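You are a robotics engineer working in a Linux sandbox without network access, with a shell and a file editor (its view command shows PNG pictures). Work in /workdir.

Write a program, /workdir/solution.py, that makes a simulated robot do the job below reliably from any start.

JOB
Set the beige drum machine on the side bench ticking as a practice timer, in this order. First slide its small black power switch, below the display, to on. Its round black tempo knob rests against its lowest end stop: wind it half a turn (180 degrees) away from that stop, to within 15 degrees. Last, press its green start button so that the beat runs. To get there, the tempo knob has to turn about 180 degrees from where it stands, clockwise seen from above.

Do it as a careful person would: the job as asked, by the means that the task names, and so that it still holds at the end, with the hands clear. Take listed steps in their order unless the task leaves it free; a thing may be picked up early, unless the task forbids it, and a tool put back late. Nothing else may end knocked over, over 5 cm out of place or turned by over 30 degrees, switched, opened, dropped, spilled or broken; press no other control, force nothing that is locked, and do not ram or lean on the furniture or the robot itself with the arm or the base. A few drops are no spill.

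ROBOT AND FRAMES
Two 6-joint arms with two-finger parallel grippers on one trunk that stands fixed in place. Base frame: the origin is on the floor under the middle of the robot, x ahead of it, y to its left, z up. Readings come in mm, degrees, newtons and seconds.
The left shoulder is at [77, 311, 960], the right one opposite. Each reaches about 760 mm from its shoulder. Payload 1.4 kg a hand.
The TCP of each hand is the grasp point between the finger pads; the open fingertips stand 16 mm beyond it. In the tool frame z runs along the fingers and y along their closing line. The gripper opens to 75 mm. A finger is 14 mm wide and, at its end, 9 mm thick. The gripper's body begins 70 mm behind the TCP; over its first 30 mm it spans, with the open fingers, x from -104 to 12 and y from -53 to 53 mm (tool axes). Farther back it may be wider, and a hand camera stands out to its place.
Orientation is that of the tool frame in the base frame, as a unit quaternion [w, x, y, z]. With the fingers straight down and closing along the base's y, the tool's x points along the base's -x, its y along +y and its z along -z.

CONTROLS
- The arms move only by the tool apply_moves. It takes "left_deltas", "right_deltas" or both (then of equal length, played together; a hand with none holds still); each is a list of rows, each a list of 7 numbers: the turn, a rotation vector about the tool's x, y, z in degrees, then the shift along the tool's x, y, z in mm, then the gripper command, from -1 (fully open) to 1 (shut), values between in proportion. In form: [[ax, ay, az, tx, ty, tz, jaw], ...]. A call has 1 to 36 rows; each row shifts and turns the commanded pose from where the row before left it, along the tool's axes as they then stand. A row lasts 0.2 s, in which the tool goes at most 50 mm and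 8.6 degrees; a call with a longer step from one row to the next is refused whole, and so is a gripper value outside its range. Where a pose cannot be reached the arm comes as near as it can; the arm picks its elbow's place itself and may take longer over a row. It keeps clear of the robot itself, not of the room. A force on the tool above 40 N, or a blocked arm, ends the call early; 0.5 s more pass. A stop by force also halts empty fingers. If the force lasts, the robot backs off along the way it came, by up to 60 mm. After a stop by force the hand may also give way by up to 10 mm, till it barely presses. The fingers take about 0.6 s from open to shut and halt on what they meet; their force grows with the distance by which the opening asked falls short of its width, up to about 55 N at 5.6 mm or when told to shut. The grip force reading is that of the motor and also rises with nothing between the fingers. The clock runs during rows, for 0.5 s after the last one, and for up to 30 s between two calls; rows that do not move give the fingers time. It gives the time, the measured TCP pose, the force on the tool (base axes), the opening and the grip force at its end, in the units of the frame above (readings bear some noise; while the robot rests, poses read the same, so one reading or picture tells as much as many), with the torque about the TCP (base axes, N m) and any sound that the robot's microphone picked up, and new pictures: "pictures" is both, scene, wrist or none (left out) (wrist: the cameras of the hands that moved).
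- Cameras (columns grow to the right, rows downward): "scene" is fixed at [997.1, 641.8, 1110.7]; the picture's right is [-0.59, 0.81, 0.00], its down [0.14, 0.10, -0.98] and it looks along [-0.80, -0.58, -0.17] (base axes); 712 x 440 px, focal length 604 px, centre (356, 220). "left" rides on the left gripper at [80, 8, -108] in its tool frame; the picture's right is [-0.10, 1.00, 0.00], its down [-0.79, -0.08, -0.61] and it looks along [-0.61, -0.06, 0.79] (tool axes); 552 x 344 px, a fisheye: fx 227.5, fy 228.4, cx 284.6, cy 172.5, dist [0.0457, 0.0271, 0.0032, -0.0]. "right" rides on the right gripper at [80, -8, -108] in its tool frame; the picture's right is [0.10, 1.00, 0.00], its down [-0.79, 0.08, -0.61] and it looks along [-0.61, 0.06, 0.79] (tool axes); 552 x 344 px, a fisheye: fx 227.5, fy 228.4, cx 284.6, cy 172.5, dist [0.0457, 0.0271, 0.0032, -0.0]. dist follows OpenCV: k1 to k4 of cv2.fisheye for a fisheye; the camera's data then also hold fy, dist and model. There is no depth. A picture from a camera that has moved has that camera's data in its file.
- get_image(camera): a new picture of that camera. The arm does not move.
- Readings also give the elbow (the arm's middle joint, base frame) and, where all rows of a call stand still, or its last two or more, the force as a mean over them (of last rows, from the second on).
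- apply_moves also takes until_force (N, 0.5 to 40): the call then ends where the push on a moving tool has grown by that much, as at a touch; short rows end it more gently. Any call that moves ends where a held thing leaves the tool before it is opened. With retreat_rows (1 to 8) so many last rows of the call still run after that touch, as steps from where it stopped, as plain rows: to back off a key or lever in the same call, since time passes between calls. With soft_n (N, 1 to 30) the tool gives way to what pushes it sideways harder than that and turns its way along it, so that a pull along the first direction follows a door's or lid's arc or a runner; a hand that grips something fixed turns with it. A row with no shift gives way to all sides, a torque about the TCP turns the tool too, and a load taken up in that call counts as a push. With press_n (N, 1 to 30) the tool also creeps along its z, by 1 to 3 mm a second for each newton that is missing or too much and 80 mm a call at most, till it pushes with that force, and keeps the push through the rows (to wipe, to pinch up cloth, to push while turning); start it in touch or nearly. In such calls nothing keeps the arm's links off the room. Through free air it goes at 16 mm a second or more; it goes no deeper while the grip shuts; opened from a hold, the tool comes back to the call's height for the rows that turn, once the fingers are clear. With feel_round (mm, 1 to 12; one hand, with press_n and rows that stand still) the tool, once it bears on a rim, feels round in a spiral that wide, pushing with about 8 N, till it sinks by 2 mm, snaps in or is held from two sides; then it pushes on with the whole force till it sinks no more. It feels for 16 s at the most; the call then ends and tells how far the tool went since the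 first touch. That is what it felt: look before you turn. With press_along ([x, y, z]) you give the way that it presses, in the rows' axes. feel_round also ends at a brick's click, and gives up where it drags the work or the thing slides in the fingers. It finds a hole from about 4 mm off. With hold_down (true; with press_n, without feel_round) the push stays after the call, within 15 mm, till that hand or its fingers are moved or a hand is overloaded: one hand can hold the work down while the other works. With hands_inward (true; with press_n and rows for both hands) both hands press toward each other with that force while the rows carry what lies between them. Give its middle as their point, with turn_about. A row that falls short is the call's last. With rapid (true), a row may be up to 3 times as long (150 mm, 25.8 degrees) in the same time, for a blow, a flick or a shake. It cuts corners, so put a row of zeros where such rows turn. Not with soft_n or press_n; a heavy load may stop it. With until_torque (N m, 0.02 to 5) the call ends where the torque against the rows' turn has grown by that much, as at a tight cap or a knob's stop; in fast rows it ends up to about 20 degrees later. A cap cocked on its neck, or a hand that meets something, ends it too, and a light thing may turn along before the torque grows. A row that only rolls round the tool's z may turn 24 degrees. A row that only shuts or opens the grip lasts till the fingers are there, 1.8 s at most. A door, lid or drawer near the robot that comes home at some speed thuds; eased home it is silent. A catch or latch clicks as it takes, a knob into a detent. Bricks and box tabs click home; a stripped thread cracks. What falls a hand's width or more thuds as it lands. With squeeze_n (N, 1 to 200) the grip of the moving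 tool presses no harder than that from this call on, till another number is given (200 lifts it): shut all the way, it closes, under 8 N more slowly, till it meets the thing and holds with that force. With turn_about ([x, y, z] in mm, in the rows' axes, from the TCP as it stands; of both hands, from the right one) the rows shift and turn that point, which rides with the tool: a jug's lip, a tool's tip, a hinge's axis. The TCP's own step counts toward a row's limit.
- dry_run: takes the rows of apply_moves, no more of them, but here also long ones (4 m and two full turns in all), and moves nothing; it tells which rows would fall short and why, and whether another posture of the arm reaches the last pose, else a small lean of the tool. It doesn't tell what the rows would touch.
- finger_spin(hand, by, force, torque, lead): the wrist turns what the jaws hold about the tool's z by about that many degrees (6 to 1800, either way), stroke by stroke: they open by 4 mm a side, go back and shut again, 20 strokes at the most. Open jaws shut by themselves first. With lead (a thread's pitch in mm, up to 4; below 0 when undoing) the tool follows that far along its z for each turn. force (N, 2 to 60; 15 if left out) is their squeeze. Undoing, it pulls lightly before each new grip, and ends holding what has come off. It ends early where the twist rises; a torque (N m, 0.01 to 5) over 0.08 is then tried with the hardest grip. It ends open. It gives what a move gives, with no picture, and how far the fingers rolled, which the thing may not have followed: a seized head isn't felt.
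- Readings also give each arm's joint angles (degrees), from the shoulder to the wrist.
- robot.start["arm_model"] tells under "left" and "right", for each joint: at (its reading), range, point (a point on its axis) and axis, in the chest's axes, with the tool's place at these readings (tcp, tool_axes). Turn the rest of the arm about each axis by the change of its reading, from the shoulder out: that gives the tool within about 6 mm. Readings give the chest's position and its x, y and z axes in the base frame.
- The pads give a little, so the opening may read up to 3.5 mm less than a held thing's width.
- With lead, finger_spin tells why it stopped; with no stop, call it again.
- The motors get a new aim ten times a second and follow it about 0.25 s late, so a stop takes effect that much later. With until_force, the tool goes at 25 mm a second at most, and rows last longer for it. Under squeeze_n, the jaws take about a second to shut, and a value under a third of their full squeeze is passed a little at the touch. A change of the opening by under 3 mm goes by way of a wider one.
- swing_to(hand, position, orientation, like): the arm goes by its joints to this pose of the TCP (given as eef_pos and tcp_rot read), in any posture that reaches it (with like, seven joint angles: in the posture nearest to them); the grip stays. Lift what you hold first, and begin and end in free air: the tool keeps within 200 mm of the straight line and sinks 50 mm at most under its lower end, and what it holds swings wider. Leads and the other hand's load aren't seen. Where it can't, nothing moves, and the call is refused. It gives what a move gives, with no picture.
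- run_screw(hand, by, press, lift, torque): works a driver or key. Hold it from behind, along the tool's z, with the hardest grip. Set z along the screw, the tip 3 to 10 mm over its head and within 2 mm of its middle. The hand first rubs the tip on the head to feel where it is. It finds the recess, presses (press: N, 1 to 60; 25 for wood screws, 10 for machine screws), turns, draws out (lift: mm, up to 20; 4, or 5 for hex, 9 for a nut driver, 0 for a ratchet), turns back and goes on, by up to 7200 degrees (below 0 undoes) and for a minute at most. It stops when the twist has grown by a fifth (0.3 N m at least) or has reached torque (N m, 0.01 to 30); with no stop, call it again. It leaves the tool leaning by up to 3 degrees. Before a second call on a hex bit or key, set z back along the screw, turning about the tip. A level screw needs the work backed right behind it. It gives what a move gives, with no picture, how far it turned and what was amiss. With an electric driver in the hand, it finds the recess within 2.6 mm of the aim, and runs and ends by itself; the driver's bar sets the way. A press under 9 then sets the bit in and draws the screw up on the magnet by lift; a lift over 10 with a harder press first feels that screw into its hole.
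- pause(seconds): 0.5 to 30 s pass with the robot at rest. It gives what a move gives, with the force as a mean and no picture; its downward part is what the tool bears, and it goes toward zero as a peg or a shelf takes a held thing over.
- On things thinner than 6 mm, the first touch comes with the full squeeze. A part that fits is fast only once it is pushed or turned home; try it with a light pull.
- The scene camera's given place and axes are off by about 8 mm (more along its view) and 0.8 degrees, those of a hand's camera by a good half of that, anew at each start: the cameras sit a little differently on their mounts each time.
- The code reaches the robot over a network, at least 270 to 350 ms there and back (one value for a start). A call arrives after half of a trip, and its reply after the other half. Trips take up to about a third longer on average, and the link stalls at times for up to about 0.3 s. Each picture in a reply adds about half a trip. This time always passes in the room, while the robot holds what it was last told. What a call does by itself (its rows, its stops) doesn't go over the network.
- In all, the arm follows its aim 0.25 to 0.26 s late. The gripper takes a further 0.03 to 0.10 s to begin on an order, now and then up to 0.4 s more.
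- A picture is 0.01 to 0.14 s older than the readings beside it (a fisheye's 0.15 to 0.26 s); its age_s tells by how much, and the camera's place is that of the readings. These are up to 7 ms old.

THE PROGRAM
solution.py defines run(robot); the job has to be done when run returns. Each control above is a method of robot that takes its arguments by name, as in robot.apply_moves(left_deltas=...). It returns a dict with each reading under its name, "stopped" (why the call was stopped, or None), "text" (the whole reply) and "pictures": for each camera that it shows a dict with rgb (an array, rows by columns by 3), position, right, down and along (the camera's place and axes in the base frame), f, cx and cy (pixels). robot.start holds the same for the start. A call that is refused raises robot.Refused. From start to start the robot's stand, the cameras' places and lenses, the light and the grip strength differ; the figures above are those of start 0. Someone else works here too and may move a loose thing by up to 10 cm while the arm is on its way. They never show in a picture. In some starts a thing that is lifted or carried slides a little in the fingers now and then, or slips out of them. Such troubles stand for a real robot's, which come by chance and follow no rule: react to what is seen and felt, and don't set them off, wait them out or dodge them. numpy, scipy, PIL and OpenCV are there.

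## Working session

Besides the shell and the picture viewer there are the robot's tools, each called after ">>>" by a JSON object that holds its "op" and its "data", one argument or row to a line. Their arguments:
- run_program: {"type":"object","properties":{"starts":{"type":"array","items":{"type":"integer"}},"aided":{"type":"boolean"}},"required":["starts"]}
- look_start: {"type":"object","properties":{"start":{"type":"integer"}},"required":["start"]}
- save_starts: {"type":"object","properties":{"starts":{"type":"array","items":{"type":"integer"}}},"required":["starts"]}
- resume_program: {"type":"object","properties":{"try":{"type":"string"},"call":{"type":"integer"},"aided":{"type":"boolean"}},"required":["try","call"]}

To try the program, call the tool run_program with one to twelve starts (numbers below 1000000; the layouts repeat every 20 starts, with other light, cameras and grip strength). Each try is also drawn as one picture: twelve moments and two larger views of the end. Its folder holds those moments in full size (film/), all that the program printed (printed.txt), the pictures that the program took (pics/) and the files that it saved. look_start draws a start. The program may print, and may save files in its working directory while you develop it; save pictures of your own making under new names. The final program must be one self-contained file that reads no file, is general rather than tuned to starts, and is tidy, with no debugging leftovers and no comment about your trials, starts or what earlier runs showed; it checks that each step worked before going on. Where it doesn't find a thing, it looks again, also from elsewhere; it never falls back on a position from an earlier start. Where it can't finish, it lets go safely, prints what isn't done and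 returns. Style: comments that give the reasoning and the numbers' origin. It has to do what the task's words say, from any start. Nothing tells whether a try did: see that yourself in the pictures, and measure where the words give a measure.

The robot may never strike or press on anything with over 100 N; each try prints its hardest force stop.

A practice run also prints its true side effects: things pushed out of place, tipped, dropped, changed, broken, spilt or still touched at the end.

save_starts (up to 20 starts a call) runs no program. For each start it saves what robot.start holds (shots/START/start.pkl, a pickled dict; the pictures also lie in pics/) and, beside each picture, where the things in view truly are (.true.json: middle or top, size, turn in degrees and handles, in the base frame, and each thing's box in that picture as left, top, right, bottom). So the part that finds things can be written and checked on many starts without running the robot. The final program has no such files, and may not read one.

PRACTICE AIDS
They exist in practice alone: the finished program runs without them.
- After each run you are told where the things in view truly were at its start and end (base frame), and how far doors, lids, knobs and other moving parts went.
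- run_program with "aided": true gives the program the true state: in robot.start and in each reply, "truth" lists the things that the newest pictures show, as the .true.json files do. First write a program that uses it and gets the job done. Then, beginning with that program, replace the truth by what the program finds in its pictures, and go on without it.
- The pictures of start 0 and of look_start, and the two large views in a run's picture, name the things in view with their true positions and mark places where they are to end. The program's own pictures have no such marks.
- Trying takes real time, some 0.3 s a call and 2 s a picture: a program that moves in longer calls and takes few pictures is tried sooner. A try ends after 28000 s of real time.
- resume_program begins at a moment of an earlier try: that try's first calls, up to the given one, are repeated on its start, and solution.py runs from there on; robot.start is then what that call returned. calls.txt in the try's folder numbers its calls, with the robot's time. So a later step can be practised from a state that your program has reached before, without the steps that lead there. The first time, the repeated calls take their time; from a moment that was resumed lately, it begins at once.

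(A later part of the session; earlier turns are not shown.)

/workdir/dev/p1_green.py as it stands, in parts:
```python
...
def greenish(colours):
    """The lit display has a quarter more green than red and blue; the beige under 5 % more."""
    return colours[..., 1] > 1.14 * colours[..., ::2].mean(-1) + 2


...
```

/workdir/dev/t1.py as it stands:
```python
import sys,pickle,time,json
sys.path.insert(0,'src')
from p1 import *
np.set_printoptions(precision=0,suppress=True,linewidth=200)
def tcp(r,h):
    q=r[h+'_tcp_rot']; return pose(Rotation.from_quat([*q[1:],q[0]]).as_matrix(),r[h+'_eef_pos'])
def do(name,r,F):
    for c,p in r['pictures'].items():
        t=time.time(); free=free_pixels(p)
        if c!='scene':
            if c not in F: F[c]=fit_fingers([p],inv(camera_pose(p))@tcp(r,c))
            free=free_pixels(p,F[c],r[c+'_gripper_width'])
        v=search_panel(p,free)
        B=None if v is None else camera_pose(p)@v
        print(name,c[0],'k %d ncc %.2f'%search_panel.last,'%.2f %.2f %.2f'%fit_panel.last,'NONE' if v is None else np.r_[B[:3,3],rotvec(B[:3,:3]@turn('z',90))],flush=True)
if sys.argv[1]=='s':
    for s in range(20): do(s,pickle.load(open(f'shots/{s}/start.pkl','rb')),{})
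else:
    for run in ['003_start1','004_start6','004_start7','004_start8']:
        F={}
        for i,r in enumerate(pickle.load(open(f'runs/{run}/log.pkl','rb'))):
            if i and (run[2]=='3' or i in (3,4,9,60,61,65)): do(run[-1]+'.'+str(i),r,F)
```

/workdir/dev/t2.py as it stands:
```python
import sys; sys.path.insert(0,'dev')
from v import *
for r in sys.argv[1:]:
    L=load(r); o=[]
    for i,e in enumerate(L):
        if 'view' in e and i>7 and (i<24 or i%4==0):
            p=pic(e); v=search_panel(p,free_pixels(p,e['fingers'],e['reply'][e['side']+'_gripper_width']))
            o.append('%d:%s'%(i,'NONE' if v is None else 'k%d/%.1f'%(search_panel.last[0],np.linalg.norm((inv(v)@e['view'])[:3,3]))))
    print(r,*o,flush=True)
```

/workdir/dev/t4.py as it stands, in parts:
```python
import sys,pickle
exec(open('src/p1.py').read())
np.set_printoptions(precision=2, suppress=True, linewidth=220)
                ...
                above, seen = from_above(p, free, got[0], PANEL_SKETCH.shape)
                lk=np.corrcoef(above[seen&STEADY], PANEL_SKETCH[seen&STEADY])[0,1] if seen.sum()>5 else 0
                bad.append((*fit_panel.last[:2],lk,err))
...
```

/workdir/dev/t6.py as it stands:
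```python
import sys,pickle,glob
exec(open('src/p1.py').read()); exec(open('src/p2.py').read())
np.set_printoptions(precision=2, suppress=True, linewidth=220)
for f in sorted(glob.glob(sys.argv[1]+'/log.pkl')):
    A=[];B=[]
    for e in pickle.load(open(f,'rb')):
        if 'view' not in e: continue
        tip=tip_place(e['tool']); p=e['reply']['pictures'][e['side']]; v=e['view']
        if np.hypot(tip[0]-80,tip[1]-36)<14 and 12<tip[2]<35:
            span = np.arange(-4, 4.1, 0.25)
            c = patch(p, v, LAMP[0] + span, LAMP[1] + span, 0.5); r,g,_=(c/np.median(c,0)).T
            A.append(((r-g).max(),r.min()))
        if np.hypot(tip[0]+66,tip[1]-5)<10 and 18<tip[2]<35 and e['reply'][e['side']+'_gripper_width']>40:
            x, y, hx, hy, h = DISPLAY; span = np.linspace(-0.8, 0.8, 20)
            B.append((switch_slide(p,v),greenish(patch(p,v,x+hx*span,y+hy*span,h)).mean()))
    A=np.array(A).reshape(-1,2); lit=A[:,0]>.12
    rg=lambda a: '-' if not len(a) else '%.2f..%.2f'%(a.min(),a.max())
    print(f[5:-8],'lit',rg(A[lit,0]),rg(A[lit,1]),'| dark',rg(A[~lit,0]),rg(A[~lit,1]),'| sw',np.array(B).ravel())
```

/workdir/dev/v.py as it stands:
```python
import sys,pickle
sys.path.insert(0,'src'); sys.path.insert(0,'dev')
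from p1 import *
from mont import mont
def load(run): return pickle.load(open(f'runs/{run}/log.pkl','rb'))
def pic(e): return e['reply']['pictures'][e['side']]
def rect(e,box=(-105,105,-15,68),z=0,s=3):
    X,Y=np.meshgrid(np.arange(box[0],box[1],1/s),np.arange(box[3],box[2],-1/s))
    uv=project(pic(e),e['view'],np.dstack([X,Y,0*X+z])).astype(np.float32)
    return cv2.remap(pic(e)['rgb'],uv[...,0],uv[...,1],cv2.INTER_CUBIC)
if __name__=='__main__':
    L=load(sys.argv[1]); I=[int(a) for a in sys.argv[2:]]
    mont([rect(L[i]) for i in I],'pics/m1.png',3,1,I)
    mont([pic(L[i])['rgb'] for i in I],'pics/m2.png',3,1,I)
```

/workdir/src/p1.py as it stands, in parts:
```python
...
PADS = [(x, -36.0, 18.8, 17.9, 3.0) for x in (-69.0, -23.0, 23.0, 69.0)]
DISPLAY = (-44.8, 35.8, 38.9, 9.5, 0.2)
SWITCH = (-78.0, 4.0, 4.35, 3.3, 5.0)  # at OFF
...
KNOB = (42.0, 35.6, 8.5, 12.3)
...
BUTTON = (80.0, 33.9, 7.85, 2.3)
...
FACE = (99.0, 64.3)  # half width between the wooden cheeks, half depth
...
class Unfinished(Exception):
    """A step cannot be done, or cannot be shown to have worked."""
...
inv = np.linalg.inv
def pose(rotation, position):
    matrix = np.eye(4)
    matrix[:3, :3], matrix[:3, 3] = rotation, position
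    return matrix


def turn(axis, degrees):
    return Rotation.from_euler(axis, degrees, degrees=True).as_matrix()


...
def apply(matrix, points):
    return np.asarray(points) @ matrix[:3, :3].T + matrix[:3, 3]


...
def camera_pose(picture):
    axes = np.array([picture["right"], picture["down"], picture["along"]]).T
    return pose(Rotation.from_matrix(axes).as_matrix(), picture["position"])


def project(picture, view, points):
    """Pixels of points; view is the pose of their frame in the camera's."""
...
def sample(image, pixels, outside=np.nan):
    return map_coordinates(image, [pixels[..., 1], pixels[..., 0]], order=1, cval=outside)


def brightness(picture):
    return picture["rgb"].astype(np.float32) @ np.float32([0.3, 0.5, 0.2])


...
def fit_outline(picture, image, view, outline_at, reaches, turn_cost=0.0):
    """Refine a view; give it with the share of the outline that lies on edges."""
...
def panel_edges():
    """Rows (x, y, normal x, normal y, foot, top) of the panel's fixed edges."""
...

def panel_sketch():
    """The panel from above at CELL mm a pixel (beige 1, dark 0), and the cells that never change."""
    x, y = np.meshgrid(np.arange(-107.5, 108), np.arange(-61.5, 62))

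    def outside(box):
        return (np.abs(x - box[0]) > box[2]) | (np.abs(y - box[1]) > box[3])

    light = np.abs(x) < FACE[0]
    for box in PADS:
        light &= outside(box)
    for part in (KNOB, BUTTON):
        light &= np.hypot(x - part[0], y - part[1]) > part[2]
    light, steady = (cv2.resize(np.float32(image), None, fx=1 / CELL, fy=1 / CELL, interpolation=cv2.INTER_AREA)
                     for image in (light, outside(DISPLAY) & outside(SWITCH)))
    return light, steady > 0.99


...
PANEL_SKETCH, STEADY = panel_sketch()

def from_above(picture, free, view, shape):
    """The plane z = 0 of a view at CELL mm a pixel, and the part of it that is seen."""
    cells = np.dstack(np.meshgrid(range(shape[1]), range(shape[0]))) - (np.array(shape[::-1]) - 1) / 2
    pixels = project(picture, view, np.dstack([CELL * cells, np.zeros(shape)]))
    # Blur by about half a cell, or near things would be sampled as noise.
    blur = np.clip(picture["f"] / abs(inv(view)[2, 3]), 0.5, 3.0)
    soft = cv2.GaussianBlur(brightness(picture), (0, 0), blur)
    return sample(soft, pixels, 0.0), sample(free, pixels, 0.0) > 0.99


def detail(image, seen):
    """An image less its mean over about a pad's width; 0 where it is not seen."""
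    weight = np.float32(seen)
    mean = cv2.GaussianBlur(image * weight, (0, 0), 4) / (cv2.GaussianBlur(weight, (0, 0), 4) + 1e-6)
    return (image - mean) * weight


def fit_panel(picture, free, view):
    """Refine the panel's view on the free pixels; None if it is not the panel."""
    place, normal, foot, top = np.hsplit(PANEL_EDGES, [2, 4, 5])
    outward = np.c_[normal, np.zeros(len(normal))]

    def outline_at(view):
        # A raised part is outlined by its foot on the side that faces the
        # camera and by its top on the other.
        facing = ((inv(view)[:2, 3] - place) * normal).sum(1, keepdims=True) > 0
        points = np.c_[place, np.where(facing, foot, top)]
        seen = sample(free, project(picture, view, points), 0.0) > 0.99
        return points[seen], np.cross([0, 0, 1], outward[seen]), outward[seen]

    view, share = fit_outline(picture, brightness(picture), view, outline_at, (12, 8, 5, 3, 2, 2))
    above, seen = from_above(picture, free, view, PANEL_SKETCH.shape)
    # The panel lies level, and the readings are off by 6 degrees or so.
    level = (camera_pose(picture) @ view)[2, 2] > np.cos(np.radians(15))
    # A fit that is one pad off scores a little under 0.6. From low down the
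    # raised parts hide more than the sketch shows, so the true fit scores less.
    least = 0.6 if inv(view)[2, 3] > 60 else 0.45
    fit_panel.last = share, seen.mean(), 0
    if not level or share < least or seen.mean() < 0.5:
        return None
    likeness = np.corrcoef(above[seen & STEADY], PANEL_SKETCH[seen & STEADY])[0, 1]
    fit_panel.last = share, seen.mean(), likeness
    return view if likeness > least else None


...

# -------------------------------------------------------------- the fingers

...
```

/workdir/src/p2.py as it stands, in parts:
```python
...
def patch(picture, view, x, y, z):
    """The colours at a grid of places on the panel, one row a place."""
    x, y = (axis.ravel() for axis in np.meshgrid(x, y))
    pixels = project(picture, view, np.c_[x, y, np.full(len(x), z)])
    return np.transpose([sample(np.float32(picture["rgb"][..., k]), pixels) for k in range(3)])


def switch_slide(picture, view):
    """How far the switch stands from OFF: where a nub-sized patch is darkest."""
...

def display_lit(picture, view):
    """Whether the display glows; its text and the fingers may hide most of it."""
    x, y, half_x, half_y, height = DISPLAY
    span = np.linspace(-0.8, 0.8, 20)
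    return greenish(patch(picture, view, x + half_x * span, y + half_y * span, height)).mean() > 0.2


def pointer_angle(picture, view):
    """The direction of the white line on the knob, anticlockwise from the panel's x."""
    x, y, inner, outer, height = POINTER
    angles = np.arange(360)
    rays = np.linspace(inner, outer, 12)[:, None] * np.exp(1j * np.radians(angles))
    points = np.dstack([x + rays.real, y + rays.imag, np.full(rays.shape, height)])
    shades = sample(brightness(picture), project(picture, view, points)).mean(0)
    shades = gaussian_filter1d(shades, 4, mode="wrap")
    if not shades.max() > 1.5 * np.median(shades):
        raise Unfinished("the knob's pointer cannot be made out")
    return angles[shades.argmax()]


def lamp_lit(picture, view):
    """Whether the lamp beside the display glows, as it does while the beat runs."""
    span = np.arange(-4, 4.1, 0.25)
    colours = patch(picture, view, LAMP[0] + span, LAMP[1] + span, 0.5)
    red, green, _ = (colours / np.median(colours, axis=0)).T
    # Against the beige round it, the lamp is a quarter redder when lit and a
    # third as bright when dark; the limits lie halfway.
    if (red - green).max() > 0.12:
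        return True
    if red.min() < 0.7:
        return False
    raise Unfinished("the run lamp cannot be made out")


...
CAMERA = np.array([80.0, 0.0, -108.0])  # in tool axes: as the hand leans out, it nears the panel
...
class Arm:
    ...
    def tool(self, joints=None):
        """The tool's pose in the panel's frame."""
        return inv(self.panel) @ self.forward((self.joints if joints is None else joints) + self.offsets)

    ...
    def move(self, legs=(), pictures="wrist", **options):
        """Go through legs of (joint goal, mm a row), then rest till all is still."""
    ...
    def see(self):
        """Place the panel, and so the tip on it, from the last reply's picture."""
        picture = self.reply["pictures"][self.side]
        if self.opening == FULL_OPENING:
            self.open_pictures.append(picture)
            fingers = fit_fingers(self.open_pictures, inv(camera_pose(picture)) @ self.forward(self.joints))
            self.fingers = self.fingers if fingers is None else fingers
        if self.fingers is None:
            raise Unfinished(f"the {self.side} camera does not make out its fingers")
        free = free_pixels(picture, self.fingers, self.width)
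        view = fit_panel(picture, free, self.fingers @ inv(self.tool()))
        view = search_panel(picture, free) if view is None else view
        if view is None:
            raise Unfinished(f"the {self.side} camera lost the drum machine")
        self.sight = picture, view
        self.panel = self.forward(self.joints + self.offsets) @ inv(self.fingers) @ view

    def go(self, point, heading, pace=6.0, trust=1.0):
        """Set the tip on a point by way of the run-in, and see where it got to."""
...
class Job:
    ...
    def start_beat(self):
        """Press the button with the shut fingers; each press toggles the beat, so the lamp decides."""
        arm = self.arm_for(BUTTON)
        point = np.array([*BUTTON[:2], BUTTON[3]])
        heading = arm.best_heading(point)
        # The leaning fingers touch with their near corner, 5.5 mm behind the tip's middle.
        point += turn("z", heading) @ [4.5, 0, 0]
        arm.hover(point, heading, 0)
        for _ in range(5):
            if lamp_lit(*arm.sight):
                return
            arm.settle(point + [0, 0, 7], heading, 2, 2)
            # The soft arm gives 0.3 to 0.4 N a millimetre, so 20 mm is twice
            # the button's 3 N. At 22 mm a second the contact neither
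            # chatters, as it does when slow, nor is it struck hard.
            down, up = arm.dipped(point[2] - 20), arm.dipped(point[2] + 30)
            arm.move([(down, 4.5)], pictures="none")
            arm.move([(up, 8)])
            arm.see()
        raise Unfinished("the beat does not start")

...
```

```bash
cd /workdir && python - <<'E'
s=open('src/p2.py').read()
a=s.index('def display_lit'); b=s.index('def pointer_angle')
s=s[:a]+'''def display_lit(picture, view):
    """Whether the display glows: it is then about as bright as the beige below it."""
    x, y, half_x, half_y, height = DISPLAY
    span = np.linspace(-0.8, 0.8, 20)
    glass = patch(picture, view, x + half_x * span, y + half_y * span, height)
    beige = patch(picture, view, x + half_x * span, y - half_y - 4 + span, 0)
    # The upper quartile leaves out the lettering and the fingers.
    display_lit.last = np.percentile(glass.mean(1), 75) / np.percentile(beige.mean(1), 75)
    return np.percentile(glass.mean(1), 75) > 0.7 * np.percentile(beige.mean(1), 75)


'''+s[b:]
a=s.index('    # Against the beige round it'); b=s.index('    raise Unfinished("the run lamp')
s=s[:a]+'''    # Against the beige round it, the dark lamp has at most 0.6 of the red;
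    # the lit one is a fifth redder, or just brighter where it is overexposed.
    if red.min() < 0.75:
        return False
    if max((red - green).max(), red.max() - 1) > 0.1:
        return True
'''+s[b:]
open('src/p2.py','w').write(s)
s=open('dev/t6.py').read()
s=s.replace("A.append(((r-g).max(),r.min()))","A.append((max((r-g).max(),r.max()-1),r.min()))").replace("lit=A[:,0]>.12","lit=A[:,1]>.75")
s=s.replace("B.append((switch_slide(p,v),greenish(patch(p,v,x+hx*span,y+hy*span,h)).mean()))","display_lit(p,v); B.append((switch_slide(p,v),display_lit.last))")
open('dev/t6.py','w').write(s)
E
python dev/t6.py 'runs/0[12][056789]_*' | grep -v '^010'; (timeout 500 python dev/t1.py s > /tmp/t1.txt &) ; timeout 500 python dev/t2.py 017_start9 017_start11 017_start10 020_start16; sleep 60; awk '{printf "%s %s%s%s ", ($2=="s"||1)?$1$2:"", "k"$4"/"$9, ($10=="NONE")?" NONE":"", (NR%3==0)?"\n":" |"}' /tmp/t1.txt
```

```text
015_start3 lit 0.52..0.60 0.86..0.91 | dark 0.04..0.08 0.39..0.53 | sw [-0.5   0.28 10.75  1.26]
015_start6 lit 0.43..0.57 0.88..0.93 | dark 0.04..0.06 0.37..0.51 | sw [ 0.    0.31 11.    1.15]
016_start6 lit 0.51..0.57 0.88..0.93 | dark 0.03..0.07 0.35..0.47 | sw [ 0.    0.31  0.    0.31 10.5   1.15]
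016_start9 lit 0.36..0.39 0.88..0.92 | dark 0.05..0.07 0.53..0.62 | sw [ 0.25  0.31 11.    1.19]
017_start10 lit 0.27..0.27 0.93..0.93 | dark 0.04..0.05 0.59..0.59 | sw [ 0.    0.3  -0.25  0.29 11.    1.09]
017_start11 lit 0.40..0.40 0.95..0.95 | dark 0.04..0.04 0.44..0.44 | sw [ 0.    0.29 10.75  1.26]
017_start12 lit 0.35..0.35 0.93..0.93 | dark 0.05..0.05 0.30..0.30 | sw [ 0.    0.32 11.    1.1 ]
017_start9 lit 0.36..0.36 0.89..0.89 | dark 0.05..0.05 0.61..0.61 | sw [ 0.    0.3  11.    1.21]
018_start13 lit - - | dark 0.04..0.04 0.25..0.25 | sw [ 0.5   0.44 10.75  1.51]
018_start14 lit - - | dark - - | sw [ 0.    0.31 10.75  1.1 ]
018_start15 lit 0.29..0.29 0.91..0.91 | dark 0.04..0.04 0.30..0.30 | sw [ 0.    0.36 11.    1.08]
019_start13 lit 0.65..0.65 0.92..0.92 | dark 0.06..0.06 0.19..0.19 | sw [-0.25  0.38 10.75  1.42]
019_start14 lit 0.32..0.32 0.96..0.96 | dark 0.02..0.02 0.28..0.28 | sw [ 0.    0.3  10.75  1.11]
019_start15 lit 0.24..0.24 0.90..0.90 | dark 0.04..0.04 0.43..0.43 | sw [ 0.25  0.36 11.    1.08]
020_start15 lit - - | dark 0.03..0.06 0.29..0.41 | sw [ 0.25  0.36 11.    1.06]
020_start16 lit 0.42..0.42 0.93..0.93 | dark 0.05..0.05 0.48..0.51 | sw [ 0.    0.33 11.5   1.32]
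020_start17 lit 0.43..0.43 0.95..0.95 | dark 0.05..0.05 0.41..0.41 | sw [-0.25  0.26 10.75  1.07]
017_start9 8:k0/0.0 9:k0/0.0 10:k0/0.0 13:k0/0.0 14:k0/0.0 17:k0/0.0 18:k0/0.0 20:k0/0.0 21:k0/0.0 22:k0/0.0 23:k0/0.0 24:k0/0.0 28:k0/0.0 32:k0/0.0 36:k0/0.0
017_start11 8:k0/0.0 9:k0/0.0 12:k0/0.0 13:k0/0.0 16:k0/0.0 17:k0/0.0 19:k0/0.0 20:k0/0.0 21:k0/0.0 22:k0/0.0 23:k0/0.0 40:k0/0.0
017_start10 8:k0/0.0 9:k0/0.0 12:k0/0.0 13:k0/0.0 16:k0/0.0 17:k0/0.0 19:k0/0.0 20:k0/0.0 21:k0/0.0 22:k0/0.0 23:k0/0.0 40:k0/0.0
020_start16 11:k0/0.0 12:k0/0.0 14:k0/0.0 15:k0/0.0 16:k0/0.0 19:k0/0.0 20:k0/0.0 22:k0/0.0 24:k0/0.0 28:k0/0.0 36:k0/0.0 40:k0/0.0 48:k2/0.0 52:k2/0.0
0s k7/0.00 NONE | 0r k0/0.89 | 0l k0/0.82
 1s k7/0.00 NONE | 1r k0/0.89 | 1l k0/0.88
 2s k0/0.81 | 2r k0/0.87 | 2l k0/0.82
 3s k0/0.84 | 3r k0/0.87 | 3l k0/0.85
 4s k4/0.56 | 4r k0/0.87 | 4l k0/0.86
 5s k0/0.81 | 5r k0/0.87 | 5l k0/0.90
 6s k7/0.00 NONE | 6r k0/0.86 | 6l k7/0.00 NONE
 7s k0/0.79 | 7r k0/0.87 | 7l k0/0.83
 8s k7/0.00 NONE | 8r k0/0.87 | 8l k0/0.81
 9s k1/0.55 | 9r k0/0.86 | 9l k0/0.83
 10s k2/0.70 | 10r k0/0.88 | 10l k0/0.82
 11s k4/0.78 | 11r k0/0.87 | 11l k0/0.83
 12s k7/0.00 NONE | 12r k0/0.86 | 12l k0/0.82
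 13s k0/0.77 | 13r k0/0.87 | 13l k0/0.81
 14s k0/0.81 | 14r k0/0.88 | 14l k0/0.91
 15s k0/0.86 | 15r k0/0.86 | 15l k0/0.89
 16s k1/0.80 | 16r k0/0.87 | 16l k0/0.89
 17s k3/0.82 | 17r k0/0.87 | 17l k0/0.83
 18s k0/0.84 | 18r k0/0.88 | 18l k0/0.86
 19s k7/0.00 NONE | 19r k0/0.87 | 19l k0/0.81
 
```

```bash
cd /workdir && grep ' s k' /tmp/t1.txt; grep -E '^(6|0|1) l' /tmp/t1.txt
```

```text
0 s k 7 ncc 0.39 0.00 1.00 0.00 NONE
1 s k 7 ncc 0.40 0.21 1.00 0.00 NONE
2 s k 0 ncc 0.54 0.97 0.95 0.81 [465.   9. 784.   0.   0.   0.]
3 s k 0 ncc 0.53 0.93 0.97 0.84 [509.   2. 785.   0.  -0.   0.]
4 s k 4 ncc 0.42 0.62 1.00 0.56 [ 31.  74. 876.  -8. -15. 113.]
5 s k 0 ncc 0.51 0.99 1.00 0.81 [444.   4. 789.  -0.   1.   0.]
6 s k 7 ncc 0.42 0.46 1.00 0.00 NONE
7 s k 0 ncc 0.50 0.87 0.98 0.79 [414.  -3. 795.  -1.   0.   0.]
8 s k 7 ncc 0.39 0.14 1.00 0.00 NONE
9 s k 1 ncc 0.43 0.47 1.00 0.55 [111.  44. 897.   4. -15. -56.]
10 s k 2 ncc 0.41 0.86 0.97 0.70 [417.  -8. 798.  -1.   1.   1.]
11 s k 4 ncc 0.43 0.83 0.96 0.78 [453.   2. 797.  -0.   0.  -1.]
12 s k 7 ncc 0.41 0.50 1.00 0.00 NONE
13 s k 0 ncc 0.53 0.79 1.00 0.77 [411. -11. 787.  -0.   0.  -0.]
14 s k 0 ncc 0.50 0.95 0.96 0.81 [462.   0. 786.  -0.   1.   0.]
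15 s k 0 ncc 0.52 0.96 0.93 0.86 [524.   5. 784.   1.   1.   1.]
16 s k 1 ncc 0.47 0.82 0.98 0.80 [411.  -1. 799.   0.   0.  -0.]
17 s k 3 ncc 0.42 0.91 0.82 0.82 [459.   9. 776.   1.   0.  -0.]
18 s k 0 ncc 0.54 0.95 0.93 0.84 [460. -12. 783.   0.   0.   1.]
19 s k 7 ncc 0.39 0.00 0.92 0.00 NONE
0 l k 0 ncc 0.61 0.84 0.99 0.82 [511. -12. 801.  -1.  -0.  -0.]
1 l k 0 ncc 0.62 0.97 0.85 0.88 [428.   3. 788.  -1.   1.   6.]
6 l k 7 ncc 0.40 0.25 0.40 0.00 NONE
```

```bash
cd /workdir && python - <<'E'
s=open('src/p1.py').read()
a=s.index('def panel_sketch'); b=s.index('def from_above')
s=s[:a]+'''def panel_sketch(dark_boxes):
    """The panel from above at CELL mm a pixel: beige is 1, dark parts are 0."""
    x, y = np.meshgrid(np.arange(-107.5, 108), np.arange(-61.5, 62))
    light = np.abs(x) < FACE[0]
    for box in dark_boxes:
        light &= (np.abs(x - box[0]) > box[2]) | (np.abs(y - box[1]) > box[3])
    for part in (KNOB, BUTTON):
        light &= np.hypot(x - part[0], y - part[1]) > part[2]
    return cv2.resize(np.float32(light), None, fx=1 / CELL, fy=1 / CELL, interpolation=cv2.INTER_AREA)


CELL = 4.0  # half the gap between two pads
PANEL_EDGES = panel_edges()
SKETCHES = panel_sketch(PADS + [DISPLAY, SWITCH]), panel_sketch(PADS)  # switched off, and with its display lit


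'''+s[b:]
a=s.index('def fit_panel'); b=s.index('# -------------------------------------------------------------- the fingers')
s=s[:a]+'''def fit_panel(picture, free, view, least=0.6):
    """Refine the panel's view on the free pixels; None if it is not the panel.

    Both its edges and its likeness to a sketch have to score the least:
    a fit that is one pad off scores a little under 0.6.
    """
    place, normal, foot, top = np.hsplit(PANEL_EDGES, [2, 4, 5])
    outward = np.c_[normal, np.zeros(len(normal))]

    def outline_at(view):
        # A raised part is outlined by its foot on the side that faces the
        # camera and by its top on the other.
        facing = ((inv(view)[:2, 3] - place) * normal).sum(1, keepdims=True) > 0
        points = np.c_[place, np.where(facing, foot, top)]
        seen = sample(free, project(picture, view, points), 0.0) > 0.99
        return points[seen], np.cross([0, 0, 1], outward[seen]), outward[seen]

    view, share = fit_outline(picture, brightness(picture), view, outline_at, (12, 8, 5, 3, 2, 2))
    above, seen = from_above(picture, free, view, SKETCHES[0].shape)
    # The panel lies level, and the readings are off by 6 degrees or so.
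    level = (camera_pose(picture) @ view)[2, 2] > np.cos(np.radians(15))
    fit_panel.last = share, seen.mean(), 0
    if not level or share < least or seen.mean() < 0.5:
        return None
    likeness = max(np.corrcoef(above[seen], sketch[seen])[0, 1] for sketch in SKETCHES)
    fit_panel.last = share, seen.mean(), likeness
    return view if likeness > least else None


def search_panel(picture, free):
    """The panel's view, wherever it lies level before the robot; or None."""
    camera, size = camera_pose(picture), 240  # a square of cells that holds both arms' reach
    middle = (size - 1) / 2
    sketches = [detail(sketch, np.ones(sketch.shape)) for sketch in SKETCHES]
    sketch_middle = (np.array(sketches[0].shape[::-1]) - 1) / 2
    # A faint grain keeps blank regions from matching by chance.
    grain = np.float32(np.random.default_rng(0).normal(0, 0.05, (size, size)))
    matches = []
    # A match bears some 5 % in scale and 5 degrees in heading.
    for z in camera[2, 3] - np.geomspace(60, 900, 34):
        if not 650 < z < 920:  # bench heights, below the shoulders
            continue
        plane = inv(camera) @ pose(np.eye(3), [500, 0, z])
        above, seen = from_above(picture, free, plane, (size, size))
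        above = detail(np.log(above + 10), seen)
        for heading in range(0, 360, 8):
            spin = cv2.getRotationMatrix2D((middle, middle), heading, 1)
            turned = cv2.warpAffine(above, spin, (size, size)) + grain
            scores = np.maximum(*(cv2.matchTemplate(turned, sketch, cv2.TM_CCOEFF_NORMED) for sketch in sketches))
            _, score, _, corner = cv2.minMaxLoc(scores)
            offset = turn("z", heading) @ [*CELL * (corner + sketch_middle - middle), 0]
            matches.append((score, plane @ pose(turn("z", heading), offset)))
    matches.sort(key=lambda match: -match[0])
    for k,(score, guess) in enumerate(matches[:8]):
        view = fit_panel(picture, free, guess)
        search_panel.last = k, score
        if view is not None:
            return view
    return None


'''+s[b:]
open('src/p1.py','w').write(s)
s=open('src/p2.py').read()
s=s.replace('''        view = fit_panel(picture, free, self.fingers @ inv(self.tool()))
''','''        # From low down the raised parts hide more than the sketch shows, so a true fit scores less.
        least = 0.6 if apply(self.tool(), CAMERA)[2] > 60 else 0.45
        view = fit_panel(picture, free, self.fingers @ inv(self.tool()), least)
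''')
a=s.index('''        # The soft arm gives 0.3''') if '        # The soft arm gives 0.3' in s else None
s=s.replace('''            arm.move([(up, 8)])
            arm.see()
''','''            arm.move([(up, 8)], pictures="none")
            arm.go(point + [0, 0, 23], heading)
''')
open('src/p2.py','w').write(s)
s=open('dev/t4.py').read()
s=s.replace("PANEL_SKETCH.shape","SKETCHES[0].shape").replace("np.corrcoef(above[seen&STEADY], PANEL_SKETCH[seen&STEADY])[0,1]","max(np.corrcoef(above[seen], k_[seen])[0,1] for k_ in SKETCHES)")
open('dev/t4.py','w').write(s)
E
(timeout 560 python dev/t1.py s > /tmp/t1.txt &) ; timeout 550 python dev/t4.py 017_start9 017_start11 018_start14 020_start16 2>&1 | grep -v -i warn | head -8;  timeout 300 python dev/t2.py 017_start11 020_start16; sleep 20; awk '{printf "%s %s%s%s ", $1$2, "k"$4"/"$9, ($10=="NONE")?" NONE":"", (NR%3==0)?"\n":" |"}' /tmp/t1.txt
```

```text
107 692
good min [0.81 0.62 0.68]
[[ 0.6   0.75  0.57 45.97]
 [ 0.65  0.69  0.57 46.26]
 [ 0.56  0.47  0.59 45.92]
 [ 0.61  0.9   0.56 45.88]
 [ 0.61  0.9   0.56 45.88]
 [ 0.6   0.9   0.55 45.87]
017_start11 8:k0/0.0 9:k0/0.0 12:k0/0.0 13:k0/0.0 16:k0/0.0 17:k0/0.0 19:k0/0.0 20:k0/0.0 21:k0/0.0 22:k0/0.0 23:k0/0.0 40:k0/0.0
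020_start16 11:k0/0.0 12:k0/0.0 14:k0/0.0 15:k0/0.0 16:k0/0.0 19:k0/0.0 20:k0/0.0 22:k0/0.0 24:k0/0.0 28:k0/0.0 36:k0/0.0 40:k0/0.0 48:k2/0.0 52:k2/0.0
0s k0/0.73 | 0r k0/0.89 | 0l k0/0.82
 1s k7/0.00 NONE | 1r k0/0.89 | 1l k0/0.88
 2s k0/0.83 | 2r k0/0.87 | 2l k0/0.82
 3s k0/0.84 | 3r k0/0.88 | 3l k0/0.85
 4s k0/0.68 | 4r k0/0.87 | 4l k0/0.86
 5s k0/0.82 | 5r k0/0.88 | 5l k0/0.90
 6s k7/0.00 NONE | 6r k0/0.87 | 6l k7/0.00 NONE
 7s k0/0.80 | 7r k0/0.87 | 7l k0/0.83
 8s k0/0.75 | 8r k0/0.87 | 8l k0/0.81
 9s k7/0.00 NONE | 9r k0/0.86 | 9l k0/0.82
 10s k0/0.71 | 10r k0/0.88 | 10l k0/0.82
 11s k0/0.79 | 11r k0/0.87 | 11l k0/0.83
 12s k0/0.69 | 12r k0/0.86 | 12l k0/0.82
 13s k0/0.76 | 13r k0/0.87 | 13l k0/0.82
 14s k0/0.81 | 14r k0/0.89 | 14l k0/0.91
 15s k0/0.87 | 15r k0/0.87 | 15l k0/0.89
 16s k0/0.81 | 16r k0/0.87 | 16l k0/0.89
 17s k0/0.84 | 17r k0/0.87 | 17l k0/0.83
 18s k0/0.84 | 18r k0/0.88 | 18l k0/0.86
 19s k7/0.72 | 19r k0/0.87 | 19l k0/0.81
 
```

```bash
cd /workdir && cat src/p1.py src/p2.py src/dbg.py > solution.py
```

```text
(no output)
```

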